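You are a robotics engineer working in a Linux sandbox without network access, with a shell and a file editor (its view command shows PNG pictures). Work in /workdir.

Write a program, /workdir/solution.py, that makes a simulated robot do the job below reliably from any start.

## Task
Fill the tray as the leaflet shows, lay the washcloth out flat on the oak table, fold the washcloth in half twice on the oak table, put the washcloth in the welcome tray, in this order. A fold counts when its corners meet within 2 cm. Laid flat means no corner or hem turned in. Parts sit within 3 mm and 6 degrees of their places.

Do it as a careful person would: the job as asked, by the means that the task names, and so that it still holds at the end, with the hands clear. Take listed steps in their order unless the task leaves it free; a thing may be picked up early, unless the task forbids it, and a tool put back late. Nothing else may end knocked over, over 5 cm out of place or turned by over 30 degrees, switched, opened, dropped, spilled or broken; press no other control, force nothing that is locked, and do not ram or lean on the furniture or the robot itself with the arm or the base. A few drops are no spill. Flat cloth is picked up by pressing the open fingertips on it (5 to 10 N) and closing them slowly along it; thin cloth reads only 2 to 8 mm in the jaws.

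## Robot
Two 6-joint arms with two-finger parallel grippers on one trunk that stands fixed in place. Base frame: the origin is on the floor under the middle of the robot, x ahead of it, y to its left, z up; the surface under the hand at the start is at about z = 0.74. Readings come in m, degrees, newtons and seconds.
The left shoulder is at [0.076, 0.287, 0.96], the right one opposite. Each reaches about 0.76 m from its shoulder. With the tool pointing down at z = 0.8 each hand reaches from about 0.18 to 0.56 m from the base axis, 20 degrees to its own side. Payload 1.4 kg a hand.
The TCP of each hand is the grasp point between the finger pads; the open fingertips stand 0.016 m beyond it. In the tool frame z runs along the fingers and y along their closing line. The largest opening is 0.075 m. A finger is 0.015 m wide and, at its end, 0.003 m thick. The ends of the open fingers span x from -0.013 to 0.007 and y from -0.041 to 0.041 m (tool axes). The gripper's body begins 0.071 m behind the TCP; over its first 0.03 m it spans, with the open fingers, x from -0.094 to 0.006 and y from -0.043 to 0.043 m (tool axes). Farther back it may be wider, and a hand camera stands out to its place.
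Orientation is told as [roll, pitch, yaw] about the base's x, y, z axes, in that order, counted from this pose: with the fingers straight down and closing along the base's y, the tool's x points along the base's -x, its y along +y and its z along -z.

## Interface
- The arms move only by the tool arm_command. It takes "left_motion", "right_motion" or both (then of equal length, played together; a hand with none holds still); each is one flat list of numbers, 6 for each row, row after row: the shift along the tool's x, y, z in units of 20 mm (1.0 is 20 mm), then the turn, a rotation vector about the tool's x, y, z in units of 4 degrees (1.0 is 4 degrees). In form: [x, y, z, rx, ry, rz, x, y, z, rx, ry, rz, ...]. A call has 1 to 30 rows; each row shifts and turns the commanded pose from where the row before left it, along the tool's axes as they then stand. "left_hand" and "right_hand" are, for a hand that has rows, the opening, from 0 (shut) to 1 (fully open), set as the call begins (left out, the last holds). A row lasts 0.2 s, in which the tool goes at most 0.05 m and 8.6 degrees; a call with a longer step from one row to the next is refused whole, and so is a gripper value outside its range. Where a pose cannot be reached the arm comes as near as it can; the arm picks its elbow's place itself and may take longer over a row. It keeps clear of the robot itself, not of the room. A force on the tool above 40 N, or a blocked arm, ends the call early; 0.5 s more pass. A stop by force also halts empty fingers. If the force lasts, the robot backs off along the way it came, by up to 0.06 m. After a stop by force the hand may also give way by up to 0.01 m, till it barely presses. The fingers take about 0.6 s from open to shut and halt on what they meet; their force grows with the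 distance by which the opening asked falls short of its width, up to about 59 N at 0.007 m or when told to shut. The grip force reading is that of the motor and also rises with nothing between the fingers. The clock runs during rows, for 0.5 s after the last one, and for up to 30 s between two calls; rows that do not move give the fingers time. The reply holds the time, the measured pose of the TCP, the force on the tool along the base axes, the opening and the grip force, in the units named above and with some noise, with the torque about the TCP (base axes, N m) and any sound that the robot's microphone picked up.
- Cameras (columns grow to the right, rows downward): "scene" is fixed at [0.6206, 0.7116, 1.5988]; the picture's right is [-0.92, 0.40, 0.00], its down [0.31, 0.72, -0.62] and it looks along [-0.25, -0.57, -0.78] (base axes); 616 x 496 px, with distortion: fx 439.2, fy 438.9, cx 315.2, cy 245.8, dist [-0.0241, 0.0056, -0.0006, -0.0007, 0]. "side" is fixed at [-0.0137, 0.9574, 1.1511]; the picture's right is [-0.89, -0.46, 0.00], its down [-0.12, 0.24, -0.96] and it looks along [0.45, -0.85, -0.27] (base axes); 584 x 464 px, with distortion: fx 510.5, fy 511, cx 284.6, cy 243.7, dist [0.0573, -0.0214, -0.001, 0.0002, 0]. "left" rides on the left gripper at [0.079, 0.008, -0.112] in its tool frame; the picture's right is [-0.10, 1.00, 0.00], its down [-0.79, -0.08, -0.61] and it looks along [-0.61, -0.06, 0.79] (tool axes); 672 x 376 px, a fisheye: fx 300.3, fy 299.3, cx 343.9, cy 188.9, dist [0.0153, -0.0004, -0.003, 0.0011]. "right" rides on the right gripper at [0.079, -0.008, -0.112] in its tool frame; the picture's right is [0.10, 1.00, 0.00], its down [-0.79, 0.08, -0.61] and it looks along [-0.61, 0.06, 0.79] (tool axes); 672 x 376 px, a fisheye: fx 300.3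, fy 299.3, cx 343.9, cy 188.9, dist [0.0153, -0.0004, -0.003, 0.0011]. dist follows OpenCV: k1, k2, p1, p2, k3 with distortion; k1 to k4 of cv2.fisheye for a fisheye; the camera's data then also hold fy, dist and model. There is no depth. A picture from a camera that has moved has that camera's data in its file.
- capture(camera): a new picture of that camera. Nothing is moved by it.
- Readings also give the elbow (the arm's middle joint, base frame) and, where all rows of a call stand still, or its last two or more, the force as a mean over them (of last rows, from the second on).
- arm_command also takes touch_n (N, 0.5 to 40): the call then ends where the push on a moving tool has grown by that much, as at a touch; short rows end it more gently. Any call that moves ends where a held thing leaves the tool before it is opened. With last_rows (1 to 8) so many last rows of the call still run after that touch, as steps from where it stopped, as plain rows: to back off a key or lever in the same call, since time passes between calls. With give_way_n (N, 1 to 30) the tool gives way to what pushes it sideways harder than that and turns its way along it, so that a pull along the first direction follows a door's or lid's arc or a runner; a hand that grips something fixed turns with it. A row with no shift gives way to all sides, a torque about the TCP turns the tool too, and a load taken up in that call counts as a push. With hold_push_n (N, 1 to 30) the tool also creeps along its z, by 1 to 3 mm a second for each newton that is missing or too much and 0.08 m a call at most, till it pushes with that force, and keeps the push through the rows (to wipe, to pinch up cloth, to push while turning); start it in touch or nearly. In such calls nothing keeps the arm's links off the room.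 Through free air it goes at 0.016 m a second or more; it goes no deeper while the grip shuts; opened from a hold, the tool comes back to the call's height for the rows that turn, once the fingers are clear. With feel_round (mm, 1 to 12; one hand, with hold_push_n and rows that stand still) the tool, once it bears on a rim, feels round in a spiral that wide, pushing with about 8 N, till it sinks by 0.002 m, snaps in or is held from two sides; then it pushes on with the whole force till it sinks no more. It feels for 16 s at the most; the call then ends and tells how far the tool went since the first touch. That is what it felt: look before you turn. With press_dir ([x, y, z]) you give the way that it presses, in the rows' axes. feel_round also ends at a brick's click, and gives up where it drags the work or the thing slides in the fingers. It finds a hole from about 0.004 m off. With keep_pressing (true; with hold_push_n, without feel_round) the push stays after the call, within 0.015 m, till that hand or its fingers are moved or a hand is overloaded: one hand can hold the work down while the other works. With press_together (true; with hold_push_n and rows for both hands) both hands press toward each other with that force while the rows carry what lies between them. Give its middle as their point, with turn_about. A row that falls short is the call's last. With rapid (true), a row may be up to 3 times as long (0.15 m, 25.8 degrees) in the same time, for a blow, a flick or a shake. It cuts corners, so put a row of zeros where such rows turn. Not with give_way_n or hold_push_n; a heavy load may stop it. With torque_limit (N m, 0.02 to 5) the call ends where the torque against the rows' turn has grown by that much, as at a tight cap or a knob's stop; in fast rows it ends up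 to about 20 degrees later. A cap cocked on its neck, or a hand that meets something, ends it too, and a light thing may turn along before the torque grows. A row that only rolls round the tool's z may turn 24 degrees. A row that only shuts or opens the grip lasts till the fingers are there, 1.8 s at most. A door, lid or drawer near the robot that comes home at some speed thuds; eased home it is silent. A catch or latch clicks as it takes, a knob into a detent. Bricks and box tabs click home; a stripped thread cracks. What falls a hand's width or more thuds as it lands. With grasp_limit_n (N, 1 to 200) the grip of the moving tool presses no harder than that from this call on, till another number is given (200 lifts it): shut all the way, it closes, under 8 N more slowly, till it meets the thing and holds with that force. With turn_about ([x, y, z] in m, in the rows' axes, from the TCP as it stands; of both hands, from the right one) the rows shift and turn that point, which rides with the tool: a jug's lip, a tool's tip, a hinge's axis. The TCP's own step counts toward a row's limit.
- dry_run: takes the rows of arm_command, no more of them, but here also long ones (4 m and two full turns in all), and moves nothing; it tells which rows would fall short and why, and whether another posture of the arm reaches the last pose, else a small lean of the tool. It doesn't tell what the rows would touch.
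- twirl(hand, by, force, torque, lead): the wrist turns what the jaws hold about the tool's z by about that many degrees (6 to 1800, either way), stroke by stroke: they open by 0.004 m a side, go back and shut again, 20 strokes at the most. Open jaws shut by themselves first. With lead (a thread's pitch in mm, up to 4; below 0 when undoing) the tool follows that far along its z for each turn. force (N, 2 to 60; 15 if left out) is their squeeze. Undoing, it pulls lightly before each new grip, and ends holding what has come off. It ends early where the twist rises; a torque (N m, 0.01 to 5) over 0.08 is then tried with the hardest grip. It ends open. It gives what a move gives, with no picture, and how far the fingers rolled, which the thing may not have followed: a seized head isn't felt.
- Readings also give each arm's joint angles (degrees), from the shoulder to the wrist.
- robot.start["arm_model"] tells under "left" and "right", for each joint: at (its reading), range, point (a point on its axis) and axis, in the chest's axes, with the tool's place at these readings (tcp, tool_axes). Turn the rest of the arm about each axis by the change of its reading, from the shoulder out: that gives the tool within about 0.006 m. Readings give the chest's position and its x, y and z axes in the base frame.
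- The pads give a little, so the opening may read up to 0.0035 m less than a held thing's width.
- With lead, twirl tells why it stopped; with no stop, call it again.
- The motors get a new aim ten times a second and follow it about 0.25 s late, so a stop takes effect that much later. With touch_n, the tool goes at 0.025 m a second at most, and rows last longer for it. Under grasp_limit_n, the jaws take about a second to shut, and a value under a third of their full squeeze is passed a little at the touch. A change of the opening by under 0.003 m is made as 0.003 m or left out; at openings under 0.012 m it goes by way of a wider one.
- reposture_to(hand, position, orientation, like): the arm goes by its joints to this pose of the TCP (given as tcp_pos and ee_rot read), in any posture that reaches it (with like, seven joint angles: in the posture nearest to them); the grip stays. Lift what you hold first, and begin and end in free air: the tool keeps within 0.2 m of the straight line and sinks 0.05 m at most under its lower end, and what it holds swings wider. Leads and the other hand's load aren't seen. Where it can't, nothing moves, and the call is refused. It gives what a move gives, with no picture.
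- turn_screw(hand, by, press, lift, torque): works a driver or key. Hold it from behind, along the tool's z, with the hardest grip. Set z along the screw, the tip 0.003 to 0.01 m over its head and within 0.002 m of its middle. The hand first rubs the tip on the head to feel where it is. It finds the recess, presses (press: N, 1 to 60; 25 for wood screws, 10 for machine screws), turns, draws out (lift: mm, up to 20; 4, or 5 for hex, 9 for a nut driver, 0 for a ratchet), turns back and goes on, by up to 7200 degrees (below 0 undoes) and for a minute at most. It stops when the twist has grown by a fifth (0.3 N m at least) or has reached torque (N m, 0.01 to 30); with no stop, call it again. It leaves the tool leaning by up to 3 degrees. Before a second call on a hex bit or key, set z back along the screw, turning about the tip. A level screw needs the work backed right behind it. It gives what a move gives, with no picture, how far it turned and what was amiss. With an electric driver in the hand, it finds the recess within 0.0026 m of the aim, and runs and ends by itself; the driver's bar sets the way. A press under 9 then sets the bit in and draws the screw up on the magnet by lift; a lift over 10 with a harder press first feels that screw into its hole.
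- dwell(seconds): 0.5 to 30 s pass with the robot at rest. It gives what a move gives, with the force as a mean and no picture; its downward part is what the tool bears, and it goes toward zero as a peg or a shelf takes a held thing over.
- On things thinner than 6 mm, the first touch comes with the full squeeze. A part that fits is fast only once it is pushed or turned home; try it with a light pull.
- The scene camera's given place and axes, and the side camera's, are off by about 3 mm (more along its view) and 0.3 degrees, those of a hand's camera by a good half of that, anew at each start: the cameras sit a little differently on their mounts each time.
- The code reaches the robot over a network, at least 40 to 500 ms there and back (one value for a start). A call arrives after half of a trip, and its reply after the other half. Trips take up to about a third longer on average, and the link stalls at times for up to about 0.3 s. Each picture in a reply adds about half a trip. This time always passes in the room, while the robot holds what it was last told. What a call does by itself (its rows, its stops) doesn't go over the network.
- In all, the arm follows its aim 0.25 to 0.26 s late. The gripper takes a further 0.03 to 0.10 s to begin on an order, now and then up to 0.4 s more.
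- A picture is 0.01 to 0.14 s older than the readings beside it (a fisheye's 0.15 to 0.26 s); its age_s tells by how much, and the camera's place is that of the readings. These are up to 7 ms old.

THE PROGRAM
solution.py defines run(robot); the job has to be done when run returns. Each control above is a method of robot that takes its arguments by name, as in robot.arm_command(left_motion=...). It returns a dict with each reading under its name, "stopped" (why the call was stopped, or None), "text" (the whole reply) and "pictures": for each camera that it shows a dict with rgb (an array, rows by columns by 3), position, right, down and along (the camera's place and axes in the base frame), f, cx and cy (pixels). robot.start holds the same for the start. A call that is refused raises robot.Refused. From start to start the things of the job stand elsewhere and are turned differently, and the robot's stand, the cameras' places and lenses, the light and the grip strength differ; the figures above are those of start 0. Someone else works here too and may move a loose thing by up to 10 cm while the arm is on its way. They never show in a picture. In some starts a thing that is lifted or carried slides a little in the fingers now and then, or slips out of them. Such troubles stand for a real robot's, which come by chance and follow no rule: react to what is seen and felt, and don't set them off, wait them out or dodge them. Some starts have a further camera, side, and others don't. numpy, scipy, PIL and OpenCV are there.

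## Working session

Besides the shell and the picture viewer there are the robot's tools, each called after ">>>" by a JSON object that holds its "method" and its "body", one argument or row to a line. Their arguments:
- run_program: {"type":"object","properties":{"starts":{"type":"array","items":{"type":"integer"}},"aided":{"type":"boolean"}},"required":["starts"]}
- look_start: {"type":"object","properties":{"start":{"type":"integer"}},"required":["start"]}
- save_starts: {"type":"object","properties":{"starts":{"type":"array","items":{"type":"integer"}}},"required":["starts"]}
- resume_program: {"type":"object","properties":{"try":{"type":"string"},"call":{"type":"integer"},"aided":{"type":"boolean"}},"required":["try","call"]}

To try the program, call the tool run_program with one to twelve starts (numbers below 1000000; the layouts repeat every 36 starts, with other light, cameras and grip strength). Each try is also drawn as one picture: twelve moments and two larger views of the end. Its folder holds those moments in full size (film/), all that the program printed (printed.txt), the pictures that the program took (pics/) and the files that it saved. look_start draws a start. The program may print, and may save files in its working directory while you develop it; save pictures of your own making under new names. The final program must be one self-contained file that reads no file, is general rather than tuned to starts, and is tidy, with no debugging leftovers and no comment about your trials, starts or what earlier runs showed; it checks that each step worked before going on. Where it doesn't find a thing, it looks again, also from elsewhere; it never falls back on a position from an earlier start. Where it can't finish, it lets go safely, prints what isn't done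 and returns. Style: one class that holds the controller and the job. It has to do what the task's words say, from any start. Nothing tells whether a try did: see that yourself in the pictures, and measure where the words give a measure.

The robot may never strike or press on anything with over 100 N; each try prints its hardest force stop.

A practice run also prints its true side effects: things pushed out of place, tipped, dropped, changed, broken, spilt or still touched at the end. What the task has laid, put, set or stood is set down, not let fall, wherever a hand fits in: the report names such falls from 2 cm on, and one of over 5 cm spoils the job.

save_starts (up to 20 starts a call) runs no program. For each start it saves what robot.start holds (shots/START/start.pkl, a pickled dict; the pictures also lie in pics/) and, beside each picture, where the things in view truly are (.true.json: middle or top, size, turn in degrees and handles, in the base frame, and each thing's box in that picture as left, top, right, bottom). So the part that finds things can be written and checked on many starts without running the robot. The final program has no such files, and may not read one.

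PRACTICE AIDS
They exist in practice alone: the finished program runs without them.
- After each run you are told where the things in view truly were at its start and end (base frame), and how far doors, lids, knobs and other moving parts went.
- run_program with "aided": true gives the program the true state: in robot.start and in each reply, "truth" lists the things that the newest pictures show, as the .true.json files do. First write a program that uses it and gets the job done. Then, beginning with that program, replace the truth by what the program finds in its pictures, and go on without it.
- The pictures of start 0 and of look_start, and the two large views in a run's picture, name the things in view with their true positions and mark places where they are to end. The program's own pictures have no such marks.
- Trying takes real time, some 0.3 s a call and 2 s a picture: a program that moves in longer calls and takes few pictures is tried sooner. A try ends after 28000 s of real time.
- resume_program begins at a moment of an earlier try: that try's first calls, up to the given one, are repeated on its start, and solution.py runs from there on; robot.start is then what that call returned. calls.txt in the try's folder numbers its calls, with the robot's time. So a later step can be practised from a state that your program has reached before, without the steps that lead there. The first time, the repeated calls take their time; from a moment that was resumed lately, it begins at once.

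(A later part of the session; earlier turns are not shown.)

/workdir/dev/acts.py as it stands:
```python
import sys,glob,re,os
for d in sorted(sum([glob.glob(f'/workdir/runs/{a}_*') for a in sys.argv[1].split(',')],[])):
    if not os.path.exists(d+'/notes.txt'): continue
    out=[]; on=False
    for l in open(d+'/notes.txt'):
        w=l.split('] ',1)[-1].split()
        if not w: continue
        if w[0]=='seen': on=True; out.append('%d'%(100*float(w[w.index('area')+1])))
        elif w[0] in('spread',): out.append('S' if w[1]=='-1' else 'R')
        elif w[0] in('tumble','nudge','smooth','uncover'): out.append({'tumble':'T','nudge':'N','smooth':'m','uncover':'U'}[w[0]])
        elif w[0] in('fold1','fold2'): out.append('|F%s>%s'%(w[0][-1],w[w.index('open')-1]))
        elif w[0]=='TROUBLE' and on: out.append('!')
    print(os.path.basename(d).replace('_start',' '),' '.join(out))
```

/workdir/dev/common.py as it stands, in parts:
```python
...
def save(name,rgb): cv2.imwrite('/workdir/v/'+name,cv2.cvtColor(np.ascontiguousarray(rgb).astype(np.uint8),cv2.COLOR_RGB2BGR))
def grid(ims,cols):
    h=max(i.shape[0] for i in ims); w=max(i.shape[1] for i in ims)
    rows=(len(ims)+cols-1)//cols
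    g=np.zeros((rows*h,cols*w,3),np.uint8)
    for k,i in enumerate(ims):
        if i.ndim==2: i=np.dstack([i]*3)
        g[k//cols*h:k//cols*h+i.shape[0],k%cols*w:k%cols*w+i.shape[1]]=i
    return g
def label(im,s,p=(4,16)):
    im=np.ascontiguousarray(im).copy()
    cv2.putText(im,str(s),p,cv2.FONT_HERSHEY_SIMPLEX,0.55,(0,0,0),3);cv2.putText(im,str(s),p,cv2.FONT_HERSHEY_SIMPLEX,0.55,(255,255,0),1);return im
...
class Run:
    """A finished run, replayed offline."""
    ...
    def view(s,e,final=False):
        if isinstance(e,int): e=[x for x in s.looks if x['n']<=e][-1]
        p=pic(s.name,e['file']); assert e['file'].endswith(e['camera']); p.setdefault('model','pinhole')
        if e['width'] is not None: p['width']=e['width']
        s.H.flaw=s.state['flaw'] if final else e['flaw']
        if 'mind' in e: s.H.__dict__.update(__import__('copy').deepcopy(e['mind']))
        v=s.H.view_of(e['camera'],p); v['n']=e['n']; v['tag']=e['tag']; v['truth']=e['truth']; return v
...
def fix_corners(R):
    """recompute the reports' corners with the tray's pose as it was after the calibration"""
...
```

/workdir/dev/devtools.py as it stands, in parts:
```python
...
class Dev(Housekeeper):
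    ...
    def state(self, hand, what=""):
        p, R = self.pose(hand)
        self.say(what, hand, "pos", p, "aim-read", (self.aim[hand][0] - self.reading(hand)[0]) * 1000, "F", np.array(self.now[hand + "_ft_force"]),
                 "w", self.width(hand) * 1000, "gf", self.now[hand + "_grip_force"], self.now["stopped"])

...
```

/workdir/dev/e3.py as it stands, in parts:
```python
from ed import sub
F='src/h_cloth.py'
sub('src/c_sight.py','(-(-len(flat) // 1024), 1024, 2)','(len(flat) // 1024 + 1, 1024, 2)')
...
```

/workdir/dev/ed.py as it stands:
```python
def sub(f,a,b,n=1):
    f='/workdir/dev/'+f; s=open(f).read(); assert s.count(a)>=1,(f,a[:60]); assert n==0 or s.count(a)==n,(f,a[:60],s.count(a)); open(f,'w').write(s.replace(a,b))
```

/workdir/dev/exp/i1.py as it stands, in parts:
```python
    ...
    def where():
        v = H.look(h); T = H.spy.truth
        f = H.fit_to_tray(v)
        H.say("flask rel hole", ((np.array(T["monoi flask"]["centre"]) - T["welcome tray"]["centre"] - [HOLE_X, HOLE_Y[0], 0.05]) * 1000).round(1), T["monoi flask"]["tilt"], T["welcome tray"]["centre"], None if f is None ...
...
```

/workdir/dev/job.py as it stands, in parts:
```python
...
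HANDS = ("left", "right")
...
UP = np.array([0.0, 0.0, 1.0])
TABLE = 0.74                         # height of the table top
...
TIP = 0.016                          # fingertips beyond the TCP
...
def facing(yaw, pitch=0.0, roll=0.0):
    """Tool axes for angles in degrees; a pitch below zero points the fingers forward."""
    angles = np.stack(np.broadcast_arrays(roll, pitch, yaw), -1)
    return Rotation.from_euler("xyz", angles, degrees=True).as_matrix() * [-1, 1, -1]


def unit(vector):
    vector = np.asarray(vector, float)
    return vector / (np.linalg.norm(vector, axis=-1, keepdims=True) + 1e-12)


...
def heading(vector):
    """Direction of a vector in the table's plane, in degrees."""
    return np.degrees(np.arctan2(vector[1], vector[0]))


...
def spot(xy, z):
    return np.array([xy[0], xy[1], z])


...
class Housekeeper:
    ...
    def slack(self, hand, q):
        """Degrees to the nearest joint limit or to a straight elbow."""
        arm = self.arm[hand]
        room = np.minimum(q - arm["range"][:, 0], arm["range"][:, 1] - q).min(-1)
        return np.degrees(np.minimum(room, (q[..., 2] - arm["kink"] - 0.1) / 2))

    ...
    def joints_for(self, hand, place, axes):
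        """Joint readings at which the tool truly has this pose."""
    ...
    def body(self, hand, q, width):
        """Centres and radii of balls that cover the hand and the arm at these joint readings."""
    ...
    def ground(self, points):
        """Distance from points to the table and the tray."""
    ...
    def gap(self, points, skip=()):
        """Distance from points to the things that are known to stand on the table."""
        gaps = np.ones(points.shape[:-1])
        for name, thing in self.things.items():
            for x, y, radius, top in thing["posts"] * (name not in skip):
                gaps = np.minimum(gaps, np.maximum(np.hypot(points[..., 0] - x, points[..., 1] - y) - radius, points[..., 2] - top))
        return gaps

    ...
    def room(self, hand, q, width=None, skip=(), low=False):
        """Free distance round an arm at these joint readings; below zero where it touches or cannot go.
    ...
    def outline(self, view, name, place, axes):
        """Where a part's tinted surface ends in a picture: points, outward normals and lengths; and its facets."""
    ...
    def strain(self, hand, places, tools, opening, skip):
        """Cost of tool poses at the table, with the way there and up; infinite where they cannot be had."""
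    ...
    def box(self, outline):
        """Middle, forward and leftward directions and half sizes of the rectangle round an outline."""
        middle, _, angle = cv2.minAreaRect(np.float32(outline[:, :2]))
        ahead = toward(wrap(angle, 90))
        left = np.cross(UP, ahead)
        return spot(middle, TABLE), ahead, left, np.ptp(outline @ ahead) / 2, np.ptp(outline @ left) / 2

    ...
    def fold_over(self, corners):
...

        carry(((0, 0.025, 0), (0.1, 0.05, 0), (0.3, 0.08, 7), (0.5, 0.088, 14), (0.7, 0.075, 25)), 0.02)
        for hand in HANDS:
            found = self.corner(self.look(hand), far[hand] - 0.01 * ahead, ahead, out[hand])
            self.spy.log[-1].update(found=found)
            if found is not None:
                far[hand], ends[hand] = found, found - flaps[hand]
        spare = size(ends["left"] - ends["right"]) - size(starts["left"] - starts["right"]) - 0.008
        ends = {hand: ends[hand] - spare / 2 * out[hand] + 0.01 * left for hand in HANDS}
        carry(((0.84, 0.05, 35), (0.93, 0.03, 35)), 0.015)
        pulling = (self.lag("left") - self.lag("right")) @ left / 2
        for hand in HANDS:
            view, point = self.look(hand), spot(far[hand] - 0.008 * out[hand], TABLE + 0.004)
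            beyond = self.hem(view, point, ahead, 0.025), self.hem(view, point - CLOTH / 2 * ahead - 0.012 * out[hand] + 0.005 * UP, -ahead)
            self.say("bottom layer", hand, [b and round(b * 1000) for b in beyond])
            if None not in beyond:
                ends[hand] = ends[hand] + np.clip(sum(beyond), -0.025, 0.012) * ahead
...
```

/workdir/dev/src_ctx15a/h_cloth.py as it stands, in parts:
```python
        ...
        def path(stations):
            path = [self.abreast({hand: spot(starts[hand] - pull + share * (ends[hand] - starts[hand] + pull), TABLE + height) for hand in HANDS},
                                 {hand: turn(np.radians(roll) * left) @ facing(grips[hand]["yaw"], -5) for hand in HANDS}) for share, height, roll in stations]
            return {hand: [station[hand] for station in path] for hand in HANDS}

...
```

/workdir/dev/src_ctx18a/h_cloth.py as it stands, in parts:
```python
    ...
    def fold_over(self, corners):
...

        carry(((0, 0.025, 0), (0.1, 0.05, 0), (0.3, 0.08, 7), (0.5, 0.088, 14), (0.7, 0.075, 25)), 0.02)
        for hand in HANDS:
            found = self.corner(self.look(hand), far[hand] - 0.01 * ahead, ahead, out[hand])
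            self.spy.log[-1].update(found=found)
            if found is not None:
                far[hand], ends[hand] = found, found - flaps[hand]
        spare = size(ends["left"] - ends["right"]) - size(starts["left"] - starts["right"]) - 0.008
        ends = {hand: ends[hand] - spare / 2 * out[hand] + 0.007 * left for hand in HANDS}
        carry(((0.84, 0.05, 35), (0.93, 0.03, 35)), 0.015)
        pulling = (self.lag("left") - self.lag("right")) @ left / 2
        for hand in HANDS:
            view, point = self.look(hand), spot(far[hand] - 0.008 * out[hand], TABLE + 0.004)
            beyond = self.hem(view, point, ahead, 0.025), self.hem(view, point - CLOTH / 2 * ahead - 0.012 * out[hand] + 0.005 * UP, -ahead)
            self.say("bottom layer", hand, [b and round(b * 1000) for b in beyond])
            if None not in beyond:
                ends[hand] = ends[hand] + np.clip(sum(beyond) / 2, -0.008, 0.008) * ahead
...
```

```bash
cd /workdir; grep -vE "miss|   true|  load" runs/075_start409/notes.txt | cut -c1-140 | head -120
```

```text
[37 t=89] plan flower False left 3.028 pitch -25 yaw -83.59
[40 t=107]   track flower True [ 3.1 -0.3  0. ] err [ 2.6 -0.1  0.1]
[42 t=108]   track flower True [-0.7  1.1  0. ] err [1.9 1.  0.1]
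[58 t=129]   track flower True [-0.4 -0.6  0. ] err [ 1.6 -2.3  0.1]
[58 t=129] plan yellow flask True right 0.007405 pitch -25.05 yaw 16.41
[61 t=140]   track yellow flask True [3.8 4.6 0. ] err [4.5 4.3 0.3]
[63 t=141]   track yellow flask True [-0.5 -0.5  0. ] err [4.  3.9 0.3]
[83 t=165] insert yellow flask 0 at [ -0.4467  -0.5983 -13.7943] 0.8862 0.7863
[84 t=166] left -0.0001379
[90 t=172] plan pink flask True right 0.5725 pitch -25.16 yaw 3.01
[92 t=175]   track pink flask True [-1.5 -0.6  0. ] err [ 1.4 -2.4  0. ]
[94 t=176]   track pink flask True [1.4 2.1 0. ] err [ 2.7 -0.3  0. ]
[110 t=195] insert pink flask 0 at [  0.2185   0.7792 -11.7728] 0.4685 0.9002
[111 t=196] left -0.0002078
[117 t=202] plan blue flask True right 0.5431 pitch -24.98 yaw 2.9
[119 t=205]   track blue flask True [0.2 1.4 0. ] err [-0.1  0.3  1.6]
[121 t=207]   track blue flask True [-0.   0.3  0. ] err [-0.1  0.6  1.6]
[136 t=224] insert blue flask 0 at [ -0.7556   0.4689 -12.2633] 0.7133 0.8827
[137 t=226] left 0.001095
[143 t=231] plan vase True right 0.6252 pitch -24.81 yaw 2.736
[145 t=234]   track vase True [-2.2  1.4  0. ] err [-2.2 -0.4  0.1]
[147 t=235]   track vase True [ 1.2 -0.7  0. ] err [-1.  -1.   0.1]
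[163 t=269] uncover vase -0.01086
[170 t=290] pinched [8.1]
[173 t=295] search vase
[181 t=320] plan vase True right 0.6772 pitch -24.89 yaw -4.907
[184 t=332]   track vase True [-2.3 -0.   0. ] err [-3.  -1.   1.3]
[186 t=333]   track vase True [ 1.4 -0.2  0. ] err [-1.6 -1.3  1.3]
[202 t=356]    crept -8.33 None [1. 0. 0. 2.]
[204 t=357] insert vase 0 at [  2.7656   0.8184 -15.6965] 0.5429 0.6162
[204 t=357] left 0.0003587
[210 t=363] plan flower True right 1.298 pitch -34.97 yaw 50.03
[213 t=368]   track flower True [-3.4 -1.   0. ] err [-3.  -5.4  0.1]
[215 t=370]   track flower True [-0.1 -0.3  0. ] err [-2.5 -5.5  0.1]
[235 t=397] insert flower 0 at [  0.7743   1.1113 -12.8998] 0.2854 0.9418
[236 t=399] left -0.0005325
[250 t=419] inspect flower 0.9241 [-0.2088  1.141  -0.095 ] 0.06555
[250 t=419] plan soap True right 1.61 pitch -39.99 yaw 0.07152
[252 t=421]   track soap True [ 1.4 -0.9  0. ] err [ 3.9 -3.   0.1]
[254 t=423]   track soap True [ 0.6 -0.3  0. ] err [ 4.5 -3.2  0.1]
[262 t=434] TROUBLE the right arm was stopped on its way
[262 t=434] search soap
[267 t=440] inspect soap 0.4142 [-0.3597 -5.5159  1.9102] 2.179
[269 t=448]   track block True [-1.   2.1  0. ] err [-1.5 -0.4 -0.7]
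[269 t=448] rake soap right 0.05064 [ 0.4896 -0.2252  0.7843] [-0.0696 -0.0076  0.    ]
[275 t=470]   track block True [1.8 2.  0. ] err [ 0.3  1.7 -0.7]
[275 t=470] search soap
[279 t=477] inspect soap 0 [  0.4506   1.0866 -10.9666] 0.7645
[283 t=484] plan soap False right 4.598 pitch -25 yaw -81.88
[285 t=497]   track soap True [-1.3  2.5  0. ] err [-1.9 -2.1  1.9]
[287 t=498]   track soap True [0.4 0.1 0. ] err [-1.2 -1.8  1.9]
[303 t=517]   track soap True [-1.  -0.8  0. ] err [-2.2 -4.6 -0.2]
[303 t=517] plan soap False left 4.69 pitch -40 yaw -63.2
[307 t=535]   track soap True [1.3 0.  0. ] err [-0.9 -4.6 -0.2]
[309 t=537]   track soap True [ 0.5 -1.5  0. ] err [-0.5 -6.  -0.2]
[326 t=555]   track soap True [3.1 0.5 0. ] err [ 2.4 -5.1 -0.2]
[326 t=555] plan soap False left 4.583 pitch -25 yaw -60.83
[328 t=569]   track soap True [-1.2  3.8  0. ] err [ 1.2 -1.3 -0.2]
[330 t=570]   track soap True [ 0.1 -3.6  0. ] err [ 1.3 -5.  -0.2]
[347 t=588]   track soap True [1.3 0.7 0. ] err [ 0.9 -4.9 -0.2]
[347 t=588] plan soap False left 4.629 pitch -25 yaw -60.16
[349 t=601]   track soap True [-0.9 -0.1  0. ] err [ 0.1 -5.  -0.2]
[351 t=602]   track soap True [ 0.4 -0.2  0. ] err [ 0.5 -5.2 -0.2]
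[369 t=620]   track soap True [ 1.1 -0.6  0. ] err [ 2.2 -7.5 -0.2]
[369 t=620] plan soap False left 4.754 pitch -25 yaw -58.37
[371 t=630]   track soap True [-2.2  3.5  0. ] err [ 0.1 -4.1 -0.2]
[373 t=632]   track soap True [ 1.8 -1.6  0. ] err [ 1.8 -5.6 -0.2]
[390 t=649]   track soap True [-0.5  1.4  0. ] err [ 0.1 -5.7 -0.2]
[390 t=649] plan soap False left 4.819 pitch -25 yaw -57.46
[392 t=660]   track soap True [-0.2  0.7  0. ] err [-0.1 -5.  -0.2]
[394 t=661]   track soap True [ 2.2 -2.   0. ] err [ 2.1 -7.  -0.2]
[410 t=678]   track soap True [0.2 1.  0. ] err [ 1.9 -6.8 -0.2]
```

```bash
cd /workdir; grep -vE "miss \[" runs/075_start388/notes.txt | cut -c1-140 | head -130; cd dev; python3 acts.py 075
```

```text
[38 t=88] missing []
[38 t=88] plan soap False right 5.285 pitch -45 yaw -12.51
[40 t=104]   track soap True [-1.8 -0.9  0. ] err [-4.   0.3  1.1]
[42 t=105]   track soap True [1.2 2.  0. ] err [-2.8  2.3  1.1]
[50 t=116]   load 1 [-0.   0.2  0.9] [ 0.   0.3 -0.1] w 51.4 
[58 t=126]   track soap True [-0.7 -0.5  0. ] err [-3.4  0.6  0. ]
[58 t=126] plan yellow flask True right 0.01168 pitch -25.03 yaw 11.81
[60 t=129]   track yellow flask True [-0.8  0.6  0. ] err [-0.7  0.2  1.6]
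[62 t=131]   track yellow flask True [0.4 0.1 0. ] err [-0.2  0.3  1.6]
[69 t=141]   load 1 [-0.5  0.4  0.8] [-0.1 -0.6  0. ] w 28.5 
[72 t=144]   load 1 [ 0.5  0.1 -0.2] [ 0.   0.4 -0. ] w 28.5 
[75 t=150]    true [ 0.  0. 20.  0.] -> [-1.  0.  2.  0.]
[76 t=150] insert yellow flask 0 at [ -1.3398  -0.2167 -13.2707] 0.7003 0.8392
[77 t=151]    true [-1.  0.  2.  0.] -> [-1.  0.  0.  0.]
[77 t=151] left 9.586e-05
[83 t=158] plan pink flask True right 0.4818 pitch -25.07 yaw 0.689
[86 t=161]   track pink flask True [ 0.4 -0.2  0. ] err [-0.2 -2.9  0.7]
[88 t=163]   track pink flask True [ 0.3 -0.1  0. ] err [ 0.1 -3.   0.7]
[96 t=173]   load 1 [-0.5  0.4  0.5] [-0.  -0.4  0. ] w 28.5 
[99 t=176]   load 1 [ 0.3  0.1 -0.2] [-0.   0.3  0. ] w 28.5 
[106 t=189]    true [-1. -2. 21.  0.] -> [-1. -1.  1.  0.]
[107 t=189] insert pink flask 0 at [ -0.4862  -0.2909 -14.1299] 0.2343 0.8537
[108 t=190]    true [-1. -1.  1.  0.] -> [-1. -1.  0.  0.]
[108 t=190] left 6.756e-05
[114 t=197] plan blue flask True right 0.4541 pitch -25.01 yaw 0.1903
[116 t=199]   track blue flask True [1.7 1.8 0. ] err [ 1.4 -0.6  0.3]
[118 t=201]   track blue flask True [0.3 0.6 0. ] err [ 1.7 -0.   0.3]
[127 t=212]   load 1 [-0.3  0.1  0.3] [ 0.  -0.3 -0. ] w 28.5 
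[130 t=215]   load 1 [ 0.4 -0.1 -0.4] [ 0.   0.3 -0. ] w 28.5 
[133 t=221]    true [-1. -1. 20.  0.] -> [-1. -0.  4.  0.]
[134 t=221] insert blue flask 0 at [ -0.5839  -0.4249 -12.07  ] 0.1724 0.9263
[135 t=222]    true [-1. -0.  3.  0.] -> [-1. -0.  0.  0.]
[135 t=222] left 0.0001539
[141 t=229] plan vase True right 0.8278 pitch -34.85 yaw -2.461
[143 t=231]   track vase True [-0.6  1.6  0. ] err [-3.4 -2.7  1.3]
[145 t=233]   track vase True [-0.4  1.6  0. ] err [-3.8 -1.1  1.3]
[152 t=244] TROUBLE the right arm was stopped on its way
[152 t=244] search vase
[180 t=326] plan vase False right 7.149 pitch -35 yaw -78.23
[182 t=339]   track vase True [1.1 0.9 0. ] err [-0.5 -0.7 -2.1]
[184 t=341]   track vase True [0.3 3.3 0. ] err [-0.2  2.6 -2.1]
[189 t=348] TROUBLE the right arm was stopped: stopped in row 3 (right hand): the held thing left the tool; the commanded pose is now the me
[190 t=350] search vase
[203 t=395]   track block True [2.5 1.8 0. ] err [ 0.1 -2.5 -0. ]
[203 t=395] rake vase right 0.1787 [ 0.6218 -0.1146  0.7616] [-0.07   -0.0018  0.    ]
[210 t=425]   track block True [-0.6  0.6  0. ] err [-0.5 -1.9 -0. ]
[215 t=438] uncover vase 0.04189
[215 t=438] search vase
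[241 t=529]   track block True [-2.6 -0.4  0. ] err [-3.1 -2.3 -0. ]
[241 t=529] rake vase right 0.1221 [ 0.5699 -0.1156  0.7631] [-0.0695 -0.0084  0.    ]
[246 t=551]   track block True [2.1 1.3 0. ] err [-1.  -1.1 -0. ]
[251 t=563] uncover vase -0.00497
[258 t=583] pinched [31.1]
[261 t=589] search vase
[270 t=619]   track block True [0.4 1.3 0. ] err [-0.6 -0.8 -0. ]
[270 t=619] rake vase right 0.06135 [ 0.4975 -0.093   0.7631] [-0.0633 -0.0298  0.    ]
[276 t=644]   track block True [-1.7 -1.2  0. ] err [-2.4 -2.  -0. ]
[283 t=658] uncover vase 0.01615
[283 t=658] search vase
[409 t=1110] inspect vase 0.2289 [-0.6166  4.4196  5.8276] 35.53
[409 t=1110] TROUBLE the vase is not to be seen
[414 t=1124] uncover vase [0.0755 0.1066 0.    ]
[420 t=1136] pinched [9.6]
[423 t=1142] search vase
[443 t=1198] plan vase False left 4.519 pitch -49.99 yaw -60.01
[446 t=1212]   track vase True [-6.3  9.1  0. ] err [-2.2  0.4 -1.4]
[446 t=1212] TROUBLE a straight move is beyond the left arm
[450 t=1221] uncover vase 0.08271
[450 t=1221] search vase
[464 t=1259] plan vase False left 4.446 pitch -49.97 yaw -59.99
[466 t=1272]   track vase True [-5.8 11.1  0. ] err [-0.6  4.  -0.1]
[466 t=1272] TROUBLE a straight move is beyond the left arm
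075 382 23 S 93 m 97 S 92 m 97 |F1>1 |F2>2
075 384 23 S 71 R 92 m 96 ! |F1>0 96 S 91 m 97 |F1>1 |F2>0 25 T 28 N 30 S ! 30 T ! 32 T 21 N 21 S 25 T 24 S 41 R 44 T 29 R 90 m 95 |F1>1 ! |F2>1 |F2>2
075 386 22 S 77 S 72 R 87 m 93 m 97 |F1>1 ! |F2>1 ! |F2>1 |F2>2
075 387 U U 28 S 81 N 86 S 86 m 95 S 94 |F1>1 ! |F2>1 ! |F2>1 ! |F2>1 49 T ! 48 T 37 S 50 R ! 51 T 39 S 44 T 31 S 52 R 65 R 68 S ! 67 S ! 67 S ! 65 T 35 S 51 R 92 m 96 |F1>1 |F2>2
075 388 U U U U U
075 396 35 S 95 m 99 |F1>1 |F2>2
075 408 U U 33 S 93 S 94 m 97 |F1>1 ! |F2>1 ! |F2>1 ! |F2>1 48 T 36 S 54 R 86 m 94 |F1>1 |F2>2
075 409 U
075 410 22 S ! 34 R 50 S 89 m 97 |F1>1 |F2>2
075 412 24 S 73 S 75 R 90 m 96 |F1>1 |F2>2
075 413 37 N 48 S 94 m 97 S 92 m 98 |F1>1 |F2>2
075 415 23 S 81 R 84 m 91 m 96 |F1>0 50 T 35 S 58 R 90 S 88 R 90 m 95 m 97 ! |F1>0 97 |F1>1 |F2>2
```

```bash
cd /workdir/dev; python3 acts.py 065,073 | sed 's/^\([0-9]* [0-9]*\).*|F1>1/\1 /' | tr '\n' ';'; echo; cd ..; for s in 386 387 408 384; do echo == $s; grep -E "fold1|fold2|TROUBLE|pinched \[|bottom layer" runs/075_start$s/notes.txt | grep -B3 -A9 -m1 "fold1" | cut -c1-200; done; cat dev/t100.py
```

```text
065 10  |F2>2;065 11  |F2>2;065 18  |F2>2;065 2  |F2>2;065 21  |F2>2;065 23  |F2>2;065 25  |F2>2;065 29  |F2>2;065 3  |F2>2;065 30  |F2>2;065 34  |F2>2;065 8  |F2>2;073 361  |F2>2;073 364  |F2>2;073 365  |F2>2;073 366  |F2>2;073 367  |F2>2;073 369  |F2>2;073 372 ;073 373  |F2>2;073 374 ;073 375  |F2>2;073 380  |F2>2;073 392  |F2>2;
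== 386
[388 t=660] pinched [4.5, 4.8]
[394 t=666] bottom layer left [2, 5]
[395 t=666] bottom layer right [0, 2]
[407 t=689] fold1 [151.4132 309.2642] 1 open 0.53 area 0.5022 [[518, 204, 3], [516, -95, 3], [522, -82, 17], [516, 214, 15]]
[414 t=709] pinched [3.1]
[414 t=709] TROUBLE the fingers have not caught enough of the washcloth
[426 t=726] fold2 [146.5718 303.284 ] 1 open 0.52 area 0.4836 [[521, 196, 3], [517, -95, 3], [513, -87, 13], [519, 206, 15]]
[432 t=737] pinched [3.9]
[432 t=737] TROUBLE the fingers have not caught enough of the washcloth
[445 t=765] fold2 [143.9633 302.7422] 1 open 0.51 area 0.4734 [[521, 196, 3], [515, -99, 3], [514, -92, 13], [519, 205, 15]]
[452 t=783] pinched [10.1]
[464 t=800] fold2 [148.5001 156.8629] 2 open 0.26 area 0.245 [[522, 193, 3], [523, 188, 28], [515, 203, 17], [521, 199, 10]]
[479 t=837] pinched [14.6]
== 387
[442 t=854] pinched [4.9, 4.8]
[448 t=861] bottom layer left [-1, 9]
[449 t=861] bottom layer right [-18, 1]
[460 t=878] fold1 [149.2338 306.4771] 1 open 0.52 area 0.4886 [[514, 247, 3], [515, -47, 3], [512, -37, 15], [516, 253, 17]]
[460 t=878] TROUBLE the washcloth's end is out of reach
[467 t=885] fold2 [147.4146 306.3392] 1 open 0.52 area 0.4817 [[514, 247, 3], [515, -47, 3], [512, -37, 15], [516, 253, 17]]
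[467 t=885] TROUBLE the washcloth's end is out of reach
[478 t=914] fold2 [147.4057 305.2003] 1 open 0.52 area 0.4811 [[514, 247, 3], [515, -47, 3], [512, -37, 15], [516, 253, 17]]
[478 t=914] TROUBLE the washcloth's end is out of reach
[486 t=929] fold2 [152.081  303.1274] 1 open 0.52 area 0.4852 [[514, 247, 3], [515, -47, 3], [512, -37, 15], [516, 253, 17]]
[497 t=946] pinched [0.0]
[497 t=946] TROUBLE the fingers have not caught enough of the washcloth
[512 t=974] pinched [3.6]
== 408
[387 t=667] pinched [3.0, 4.7]
[393 t=672] bottom layer left [0, 9]
[394 t=672] bottom layer right [-1, 2]
[406 t=696] fold1 [149.9982 304.0035] 1 open 0.52 area 0.4884 [[512, 304, 3], [503, 6, 3], [511, 17, 20], [511, 311, 12]]
[412 t=707] pinched [3.5]
[412 t=707] TROUBLE the fingers have not caught enough of the washcloth
[422 t=720] fold2 [147.2265 304.7778] 1 open 0.51 area 0.4844 [[516, 292, 3], [500, 1, 3], [512, 8, 8], [514, 298, 12]]
[428 t=729] pinched [4.5]
[428 t=729] TROUBLE the fingers have not caught enough of the washcloth
[438 t=743] fold2 [145.9965 303.3383] 1 open 0.5 area 0.4803 [[520, 284, 3], [499, -11, 3], [512, -3, 6], [517, 288, 13]]
[438 t=743] TROUBLE the washcloth's end is out of reach
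[448 t=762] fold2 [146.2737 295.1744] 1 open 0.5 area 0.47 [[520, 284, 3], [499, -11, 3], [512, -3, 6], [517, 288, 13]]
[460 t=794] pinched [3.2]
== 384
[382 t=615] pinched [4.6, 4.0]
[420 t=697] pinched [4.6, 2.5]
[420 t=697] TROUBLE the fingers have not caught enough of the washcloth
[433 t=723] fold1 [293.6959 293.8124] 0 open 0.98 area 0.9488 [[292, 273, 3], [587, 276, 3], [583, -22, 3], [292, -21, 3]]
[449 t=762] pinched [4.4, 3.4]
[490 t=856] pinched [5.3, 3.6]
[496 t=862] bottom layer left [-1, 4]
[497 t=862] bottom layer right [-1, 15]
[506 t=876] fold1 [149.0831 307.5472] 1 open 0.52 area 0.4895 [[510, 284, 18], [512, 273, 3], [512, -23, 3], [510, -10, 24]]
[513 t=892] pinched [5.1]
[525 t=909] fold2 [149.8386 160.5693] 0 open 0.27 area 0.2512 [[515, 274, 10], [514, 264, 4], [503, 273, 24], [503, 288, 11]]
[536 t=935] pinched [6.5]
[553 t=983] pinched [7.2]
import sys
from common import *
import job as jb
print('run n | tip-FR x y z (pressed) | NR-FR x y | Fz pressed | yaw pitch roll | shut tip dy | w | FL slide, FR dz')
for d in sorted(sum([glob.glob(f'/workdir/runs/{a}_*') for a in sys.argv[1].split(',')],[])):
    if not os.path.exists(d+'/log.pkl'): continue
    R=Run(os.path.basename(d)); H=R.H; L=R.log; fix_corners(R)
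    reps=[e for e in L if 'report' in e and e['report']!='short']
    def at(n,h='left'):
        e=[e for e in L if e['n']<n and 'pose' in e][-1]; p,Rr=e['pose'][h]; return p+.016*Rr[:,2],Rr,e['reply'][h+'_gripper_width'],e['reply'][h+'_ft_force']
    for k,e in enumerate(reps):
        if e['tag']=='fold2' and e['report']=='pinched':
            F=reps[k-1]['corners']; o=np.argsort(F[:,1]); o=np.r_[o[:2][np.argsort(F[o[:2],2])],o[2:][np.argsort(F[o[2:],2])]]
            F=F[o]; le=jb.unit(jb.spot(F[2]-F[0],0)); M=np.array([np.cross(le,jb.UP),le,jb.UP])*1000
            P=e['corners'][o]
            t00,R0,_,f=at(e['n']-2); t0=at(e['n']-1)[0]; w=at(e['n'])[2]
            y=R0[:,1]*np.sign(R0[1,1])
            print(f"{R.name:>12} {e['n']:4d} |",'%4.0f %3.0f %3.0f'%tuple(M@(t00-F[0])),'| %3.0f %3.0f'%tuple((M@(F[1]-F[0]))[:2]),'| %4.1f'%f[2],'| %4.0f %4.0f %4.1f'%(jb.heading(y)-jb.heading(le),np.degrees(np.arcsin(R0[0,2])),np.degrees(np.arcsin(y[2]))),'| %3.0f'%(M@(t0-t00))[1],'| %4.1f'%(w*1000),'| %3.0f %3.0f'%((M@(P[2]-F[2]))[1],(M@(P[0]-F[0]))[2]))
```

```bash
cd /workdir/dev; python3 t100.py 065,073,075; python3 t138.py 075 | tail -16
```

```text
run n | tip-FR x y z (pressed) | NR-FR x y | Fz pressed | yaw pitch roll | shut tip dy | w | FL slide, FR dz
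 065_start10  369 |  -43  20   2 |  -1   7 |  7.5 |   -2   29  0.5 |   1 |  6.8 | -13  11
 065_start11  520 |  -42  19   1 |   2   4 |  8.1 |   -0   25  0.1 |   8 |  6.3 |  -7   8
 065_start18  444 |  -39  26   4 |  -2   5 | 10.9 |   -1   30  0.5 |  -0 |  7.5 | -19   2
 065_start18  734 |  -36  31   4 |  -1   4 |  9.6 |    1   35  0.6 |  -2 |  6.3 |  -7   7
 065_start18 1061 |  -28  20   4 |  -2 -13 | 10.7 |    2   40  0.8 |  -4 |  5.6 |  -5   0
 065_start18 1177 |  -38  23   4 |  -8   2 |  9.7 |   -1   35  0.1 |  -1 |  5.5 | -20   1
 065_start18 1409 |  -39  19   4 |   4   6 |  9.7 |    0   35  0.1 |  10 |  6.9 |  -8   7
  065_start2  325 |  -41  18   0 |   5   9 |  8.7 |   -0   29  0.1 |   6 |  8.1 |  -7   9
 065_start21  438 |  -39  24  -1 |   6   5 |  7.1 |    3   15  5.2 |   5 |  6.7 | -11  16
 065_start23  427 |  -45  14   4 |   4   6 |  9.6 |   -1   30 -0.1 |  11 |  8.1 |  -3   2
 065_start25  362 |  -39  20   3 |   8   6 |  8.4 |    0   30  0.3 |  11 |  5.3 |  -2   3
 065_start29  435 |  -38  19   3 |   0   4 |  9.0 |   -0   24  0.4 |   6 |  7.1 | -12   9
  065_start3  363 |  -43  21  -2 |   2   6 |  9.8 |   -1   30  0.2 |   5 |  7.8 | -11  12
 065_start30  452 |  -41  21   3 |   2   3 | 10.4 |   -0   25  0.6 |   2 |  7.1 | -15   0
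 065_start34  427 |  -36  20   3 |  14   9 |  9.1 |    1   34  0.2 |  12 |  6.1 |  -5   6
  065_start8  358 |  -46  14   2 |   2   9 |  9.3 |   -2   25  0.1 |  10 |  5.8 |  -7   2
073_start361  401 |  -47  20  -0 |  -9   4 |  8.9 |   -1   24  0.5 |   6 |  6.6 |  -9  16
073_start364  399 |  -34  22   0 |   7  13 |  8.8 |    1   10  0.5 |   5 |  6.5 |  -5   9
073_start365  350 |  -43  19   4 |  -2   8 | 11.0 |    0   30  0.6 |   9 |  5.4 |  -7   5
073_start366  378 |  -43  18   0 |   1   7 |  8.2 |    0   20  0.4 |  10 |  6.6 |  -3  14
073_start367  417 |  -41  16   3 |   5   9 |  9.3 |    0   30 -0.3 |  12 |  8.3 |  -4   6
073_start369  432 |  -26  20   4 |  15   9 |  9.0 |   -1   20  0.1 |   4 |  6.7 |  -8   3
073_start373  661 |  -38  17   4 |  -1   8 |  9.8 |   -0   20  0.2 |   6 |  5.2 |  -9   6
073_start375  349 |  -40  24   4 |   3  13 |  8.9 |    0   29  0.4 |   2 |  6.4 | -13   0
073_start380  348 |  -36  18   1 |  11  13 |  9.3 |    0    5  0.7 |   5 |  9.2 | -10  15
073_start392  358 |  -35  19   1 |  11  11 |  8.2 |    1   15 -0.3 |   4 |  5.3 | -10   0
075_start382  393 |  -42  17  -1 |   0   9 | 10.4 |   -1   20 -0.1 |   7 |  5.5 |  -6   6
075_start384  514 |  -39  21   0 |  -2  13 |  8.4 |    2   15  0.1 |   3 |  5.1 | -11   3
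075_start384  818 |  -39  16  -1 |   6   6 |  8.9 |    1   20 -0.0 |   6 |  8.0 | -10   7
075_start386  453 |  -45  27  -1 |  -1   7 |  7.4 |    0   24  0.4 |   5 | 10.1 |  -4  11
075_start387  867 |  -44  18  -2 |  -1  10 |  6.9 |   -3   15 -0.3 |  10 |  4.9 |  -9   6
075_start396  335 |  -36  18   1 |   5  12 |  8.1 |    1   10 -0.4 |   5 |  7.2 | -10  13
075_start408  569 |  -47  18   0 |  -0  14 | 10.5 |    0    5  0.4 |   5 |  5.3 | -10  13
075_start410  434 |  -39  21   0 |   0  13 |  8.5 |    1    5  0.3 |   4 |  6.8 |  -5   8
075_start412  420 |  -45  20  -0 |  -5  11 |  8.3 |   -0   15  0.2 |   6 |  5.2 |  -9  12
075_start413  410 |  -31  18   4 |  14  15 | 10.0 |    1   15 -0.0 |   4 |  6.1 | -11   8
075_start415  577 |  -30  17  -5 |   8  10 |  9.4 |    2   10 -0.0 |   5 |  6.5 |  -8   9
fold1: depthL depthR length | missL missR (x) | y
143:-5 143:+2 143:-2 144:+1 144:-6 144:-1 144:-2 145:-10 145:+6 145:+0 146:+1 146:-3 146:+1 146:+6 146:-1 146:-5 147:+6 147:+8 147:+4 148:-1 148:-2 149:+14 149:+8 150:-0 150:+6 151:-7 157:-4 162:+21 291:+291 295:+295
fold2: depthL depthR length | NL | NR | FR | spread
075 382   153  150  154    5    8    8    6    6   -1   10
075 396   150  151  155    5    9    1    9   -2    1   10
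075 410   146  146  152   -4    9   -2   10   -8    3   10
075 408   152  154  156   -9    3    1    4    0   -2   11
075 415   149  147  155    1    5    3    4   -9    1   12
075 384   146  145  156    0    8   -7   13   -7    0   15
075 413   152  152  152    5    6    8   -4   -2   -8   16
075 412   152  154  158   -4    8   -6   15   -2    4   16
075 386   148  148  157   -1    6   -7   10    1   -5   17
075 387   155  151  152   -0    5   10   -0    9  -16   23
075 384   148  149  161    1   10  -10   24  -11    9   26
[150.2 149.8 155.3  -0.1   7.   -0.2   8.3  -2.2  -1.2  15.2] [2.7 2.9 2.6 4.2 2.  6.6 7.4 5.9 6.5 5.3]
```

```bash
cd /workdir/dev; cat > t142.py <<'E'
import sys,re
from common import *
import job as jb
print('run n | tip-FR x y z (pressed) | NR-FR x y | Fz pressed | yaw pitch roll | shut tip dy dz | w | FR dz NR dz FL dy NL dy')
ims=[]
for d in sorted(sum([glob.glob(f'/workdir/runs/{a}') for a in sys.argv[1].split(',')],[])):
    R=Run(os.path.basename(d)); H=R.H; L=R.log; fix_corners(R)
    txt=open(d+'/notes.txt').read()
    reps=[e for e in L if 'report' in e]
    def at(n,h='left'):
        e=[e for e in L if e['n']<n and 'pose' in e][-1]; p,Rr=e['pose'][h]; return p+.016*Rr[:,2],Rr,e['reply'][h+'_gripper_width'],e['reply'][h+'_ft_force']
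    for m in re.finditer(r'\[(\d+) t=\d+\] pinched \[([\d.]+)\]',txt):
        n=int(m[1])+1; e=[e for e in L if e['n']==n-1][0]
        if e['tag']!='fold2': continue
        F=[r for r in reps if r['n']<n][-1]['corners']; o=np.argsort(F[:,1]); o=np.r_[o[:2][np.argsort(F[o[:2],2])],o[2:][np.argsort(F[o[2:],2])]]
        F=F[o]; le=jb.unit(jb.spot(F[2]-F[0],0)); M=np.array([np.cross(le,jb.UP),le,jb.UP])*1000
        P=[r for r in reps if r['n']>=n][0]['corners'][o]
        t00,R0,_,f=at(n-2); t0=at(n-1)[0]; w=at(n)[2]
        y=R0[:,1]*np.sign(R0[1,1])
        print(f"{R.name:>12} {n:4d} |",'%4.0f %3.0f %3.0f'%tuple(M@(t00-F[0])),'| %3.0f %3.0f'%tuple((M@(F[1]-F[0]))[:2]),'| %4.1f'%f[2],'| %4.0f %4.0f %4.1f'%(jb.heading(y)-jb.heading(le),np.degrees(np.arcsin(R0[0,2])),np.degrees(np.arcsin(y[2]))),'| %3.0f %3.0f'%tuple((M@(t0-t00))[1:]),'| %4.1f'%(w*1000),'| dy',((P-F)@M[1]).round())
        v=R.view([x for x in R.looks if x['n']<n][-1]); ims.append(label(v['rgb'],f'{R.name} {n} w {m[2]}'))
save('a.png',grid(ims[:8],2))
E
python3 t142.py 075_start386,075_start408,075_start384,075_start387
```

```text
run n | tip-FR x y z (pressed) | NR-FR x y | Fz pressed | yaw pitch roll | shut tip dy dz | w | FR dz NR dz FL dy NL dy
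075_start384  514 |  -39  21   0 |  -2  13 |  8.4 |    2   15  0.1 |   3   0 |  5.1 | dy [  9.  -7. -11. -12.]
075_start384  800 |  -41  17  -2 |   6  12 |  7.4 |   -0   15 -0.2 |   6  -0 |  4.4 | dy [ -6. -12. -12. -12.]
075_start384  818 |  -39  16  -1 |   6   6 |  8.9 |    1   20 -0.0 |   6   0 |  8.0 | dy [ -5.  -1. -10. -11.]
075_start386  415 |  -40  17  -1 |   6  13 |  8.0 |    1   25  0.3 |   6  -0 |  3.1 | dy [-0. -5. -8. -8.]
075_start386  433 |  -45  21  -1 |  -4   8 |  8.7 |   -0   25 -0.3 |   8  -0 |  3.9 | dy [-4. -5.  0. -1.]
075_start386  453 |  -45  27  -1 |  -1   7 |  7.4 |    0   24  0.4 |   5  -0 | 10.1 | dy [ 1.  6. -4. -6.]
075_start387  867 |  -44  18  -2 |  -1  10 |  6.9 |   -3   15 -0.3 |  10  -0 |  4.9 | dy [ 16. -11.  -9. -13.]
075_start408  413 |  -31  18   1 |   8  11 |  8.2 |    2    5  0.1 |   5   0 |  3.5 | dy [ -5.  -9. -12. -13.]
075_start408  429 |  -31  17   1 |  12   8 |  8.9 |    2    5  0.0 |   7   0 |  4.5 | dy [-12. -11.  -8. -10.]
075_start408  569 |  -47  18   0 |  -0  14 | 10.5 |    0    5  0.4 |   5   0 |  5.3 | dy [ -5.  -3. -10. -11.]
```

View /workdir/v/a.png

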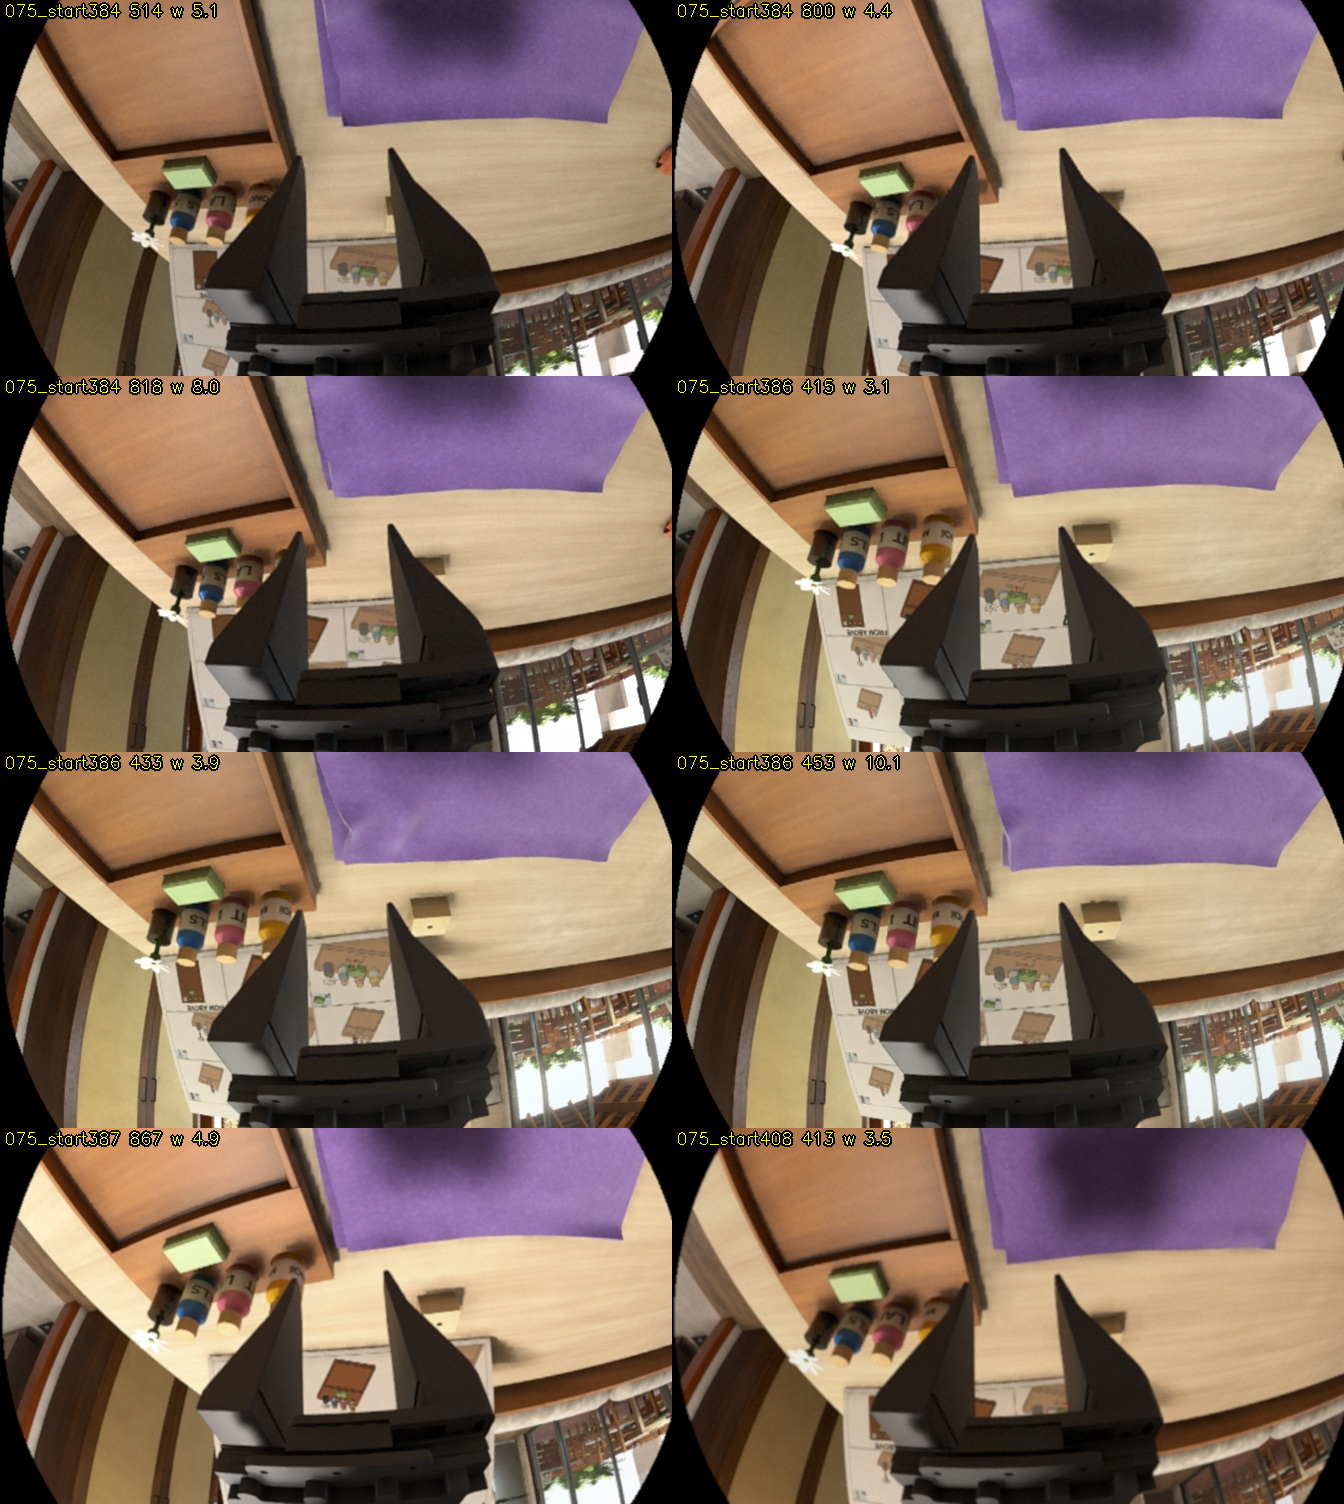

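```bash
cd /workdir/dev; python3 - <<'E'
from ed import sub
sub('src/h_cloth.py','''- spare / 2 * out[hand] + 0.01 * left''','''- spare / 2 * out[hand] + 0.007 * left''')
E
python3 build.py >/dev/null; cat > t143.py <<'E'
from common import *
import job as jb
from job import *
for run,n in (('075_start387',460),('075_start408',438),('075_start386',407)):
    R=Run(run); H=R.H; R.view(n); H.edge=R.state['edge']
    e=[e for e in R.log if e.get('report') and e['n']<=n+1][-1]; outline=e['outline']
    middle, ahead, left, _, length = H.box(outline)
    along = (outline - middle) @ left
    ends = [sum(outline[(abs(along - side * (length - 0.035)) < 0.02) & (way * (outline - middle) @ ahead > 0)].mean(0) / 2 for way in (1, -1)) for side in (1, -1)]
    left = unit(ends[0] - ends[1]); hand, ahead = "left", np.cross(left, UP)
    line = spot(middle + ((ends[0] - middle) @ ahead + 0.03) * ahead, TABLE + 0.004)
    point=line - (length - 0.019) * left
    print(run,'tray',H.tray,'point',point,heading(left),{k:t['place'][:2] for k,t in H.things.items() if k in('block','yellow flask')})
    for hand in HANDS:
      for skew in (-10,0,10):
        pitch=np.arange(-45,41,5); tools=facing(heading(left)-90+skew+0*pitch,pitch); places=spot(point,TABLE+.004)-TIP*tools[...,2]
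        q=H.joints_for(hand,places,tools); 
        print(hand,skew,'cost ',H.strain(hand,places,tools,np.full(len(pitch),.042),()).round(1))
        if skew==0 and hand=='left':
            print('   slack',H.slack(hand,q).round()); print('   room',(H.room(hand,q,.042,['arm'],True)*1000).round())
            pts,rad=H.body(hand,q,.042); g=H.gap(pts)-rad; print('   gap',(g.min(1)*1000).round(),g.argmin(1)); g=np.where((rad==0)&(H.ground(pts)>0),1,H.ground(pts))-rad; print('   ground',(g.min(1)*1000).round(),g.argmin(1))
E
python3 t143.py
```

```text
075_start387 tray [ 0.39  -0.16   0.031] point [ 0.471 -0.032  0.744] 89.24191323939779 {'block': array([0.628, 0.049]), 'yellow flask': array([ 0.51 , -0.086])}
left -10 cost  [inf inf inf inf inf inf inf inf inf inf inf inf inf inf inf inf inf inf]
left 0 cost  [inf inf inf inf inf inf inf inf inf inf inf inf inf inf inf inf inf inf]
   slack [ 38.  36.  33.  30.  26.  22.  17.  10.  -3.  -3.  -3.  -3.  -3.  -4.  -7. -11. -14. -18.]
   room [  -4.   -4.   -4.   -4.   -4.   -4.   -4.   -5.  -44.  -44.  -44.  -44.  -44.  -51.  -86. -121. -157. -193.]
   gap [32. 28. 26. 21. 16. 13. 10.  9.  5. 15. 19. 27. 36. 45. 55. 64. 68. 58.] [18 30 26 26 26 26 26 28 33 33 30 30 30 30 30 40 40 48]
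   ground [-4. -4. -4. -4. -4. -4. -4. -5. -0. 63. -1. -1. -1. 30. 33. 37. 30. 23.] [17 17 17 17 17 17 17 17 17 30 16 16 16 30 30 30 30 30]
left 10 cost  [inf inf inf inf inf inf inf inf inf inf inf inf inf inf inf inf inf inf]
right -10 cost  [inf inf inf inf inf inf inf inf inf inf inf inf inf inf inf inf inf inf]
right 0 cost  [inf inf inf inf inf inf inf inf inf inf inf inf inf inf inf inf inf inf]
right 10 cost  [inf inf inf inf inf inf inf inf inf inf inf inf inf inf inf inf inf inf]
075_start408 tray [ 0.426 -0.122 -0.005] point [0.468 0.007 0.744] 87.85821444247102 {'block': array([0.622, 0.108]), 'yellow flask': array([ 0.549, -0.053])}
left -10 cost  [0.3 inf inf inf inf inf inf inf inf inf inf inf inf inf inf inf inf inf]
left 0 cost  [inf inf inf inf inf inf inf inf inf inf inf inf inf inf inf inf inf inf]
   slack [ 44.  41.  39.  36.  32.  29.  25.  20.  14.   5.  -3.  -3.  -3.  -5.  -9. -13. -16. -20.]
   room [  -0.   -0.   -0.   -0.   -0.   -0.   -0.   -0.   -0.   -0.  -44.  -44.  -44.  -70. -106. -141. -177. -214.]
   gap [65. 56. 48. 44. 36. 27. 20. 16. 10.  4.  8. 17. 28. 39. 47. 55. 62. 52.] [29 29 29 30 30 30 30 30 30 30 30 30 30 30 40 40 40 48]
   ground [-0. -0. -0. -0. -0. -0. -0. -0. -0. -0. -0. -1. -1. -0. 21. 26. 27. 21.] [17 17 17 17 17 17 17 17 17 17 16 16 16 16 30 30 30 30]
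left 10 cost  [inf inf inf inf inf inf inf inf inf inf inf inf inf inf inf inf inf inf]
right -10 cost  [0.6 inf inf inf inf inf inf inf inf inf inf inf inf inf inf inf inf inf]
right 0 cost  [inf inf inf inf inf inf inf inf inf inf inf inf inf inf inf inf inf inf]
right 10 cost  [inf inf inf inf inf inf inf inf inf inf inf inf inf inf inf inf inf inf]
075_start386 tray [ 0.42 -0.23 -0.  ] point [ 0.478 -0.076  0.744] 91.07656780280007 {'block': array([ 0.614, -0.   ]), 'yellow flask': array([ 0.542, -0.16 ])}
left -10 cost  [0.4 0.2 0.2 0.2 0.1 1.  inf inf inf inf inf inf inf inf inf inf inf inf]
left 0 cost  [0.5 0.3 0.3 0.2 0.2 inf inf inf inf inf inf inf inf inf inf inf inf inf]
   slack [ 29.  26.  23.  19.  13.   5.  -3.  -3.  -3.  -3.  -3.  -3.  -3.  -4.  -7. -10. -14. -18.]
   room [  13.   21.   21.   32.   40.   32.  -44.  -44.  -44.  -44.  -44.  -44.  -44.  -51.  -85. -120. -155. -191.]
   gap [64. 58. 49. 44. 40. 35. 38. 47. 58. 63. 68. 73. 79. 87. 86. 79. 71. 74.] [29 30 30 30 30 30 30 30 30 32 32 31 31 31 40 40 40 40]
   ground [13. 21. 21. 32. 44. 56. 68. 68. 66. 65. 58. 61. 64. 56. 49. 42. 35. 29.] [43 43 43 43 43 43 43 37 37 36 30 36 32 32 32 32 32 32]
left 10 cost  [inf 1.4 0.4 0.3 0.9 inf inf inf inf inf inf inf inf inf inf inf inf inf]
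right -10 cost  [0.4 0.3 0.2 0.2 0.1 0.1 0.1 0.1 0.1 0.2 inf inf inf inf inf inf inf inf]
right 0 cost  [0.3 0.2 0.1 0.1 0.1 0.1 0.1 0.  0.  0.3 inf inf inf inf inf inf inf inf]
right 10 cost  [inf 1.  0.1 0.1 0.  0.  0.  0.  0.  0.5 inf inf inf inf inf inf inf inf]
```

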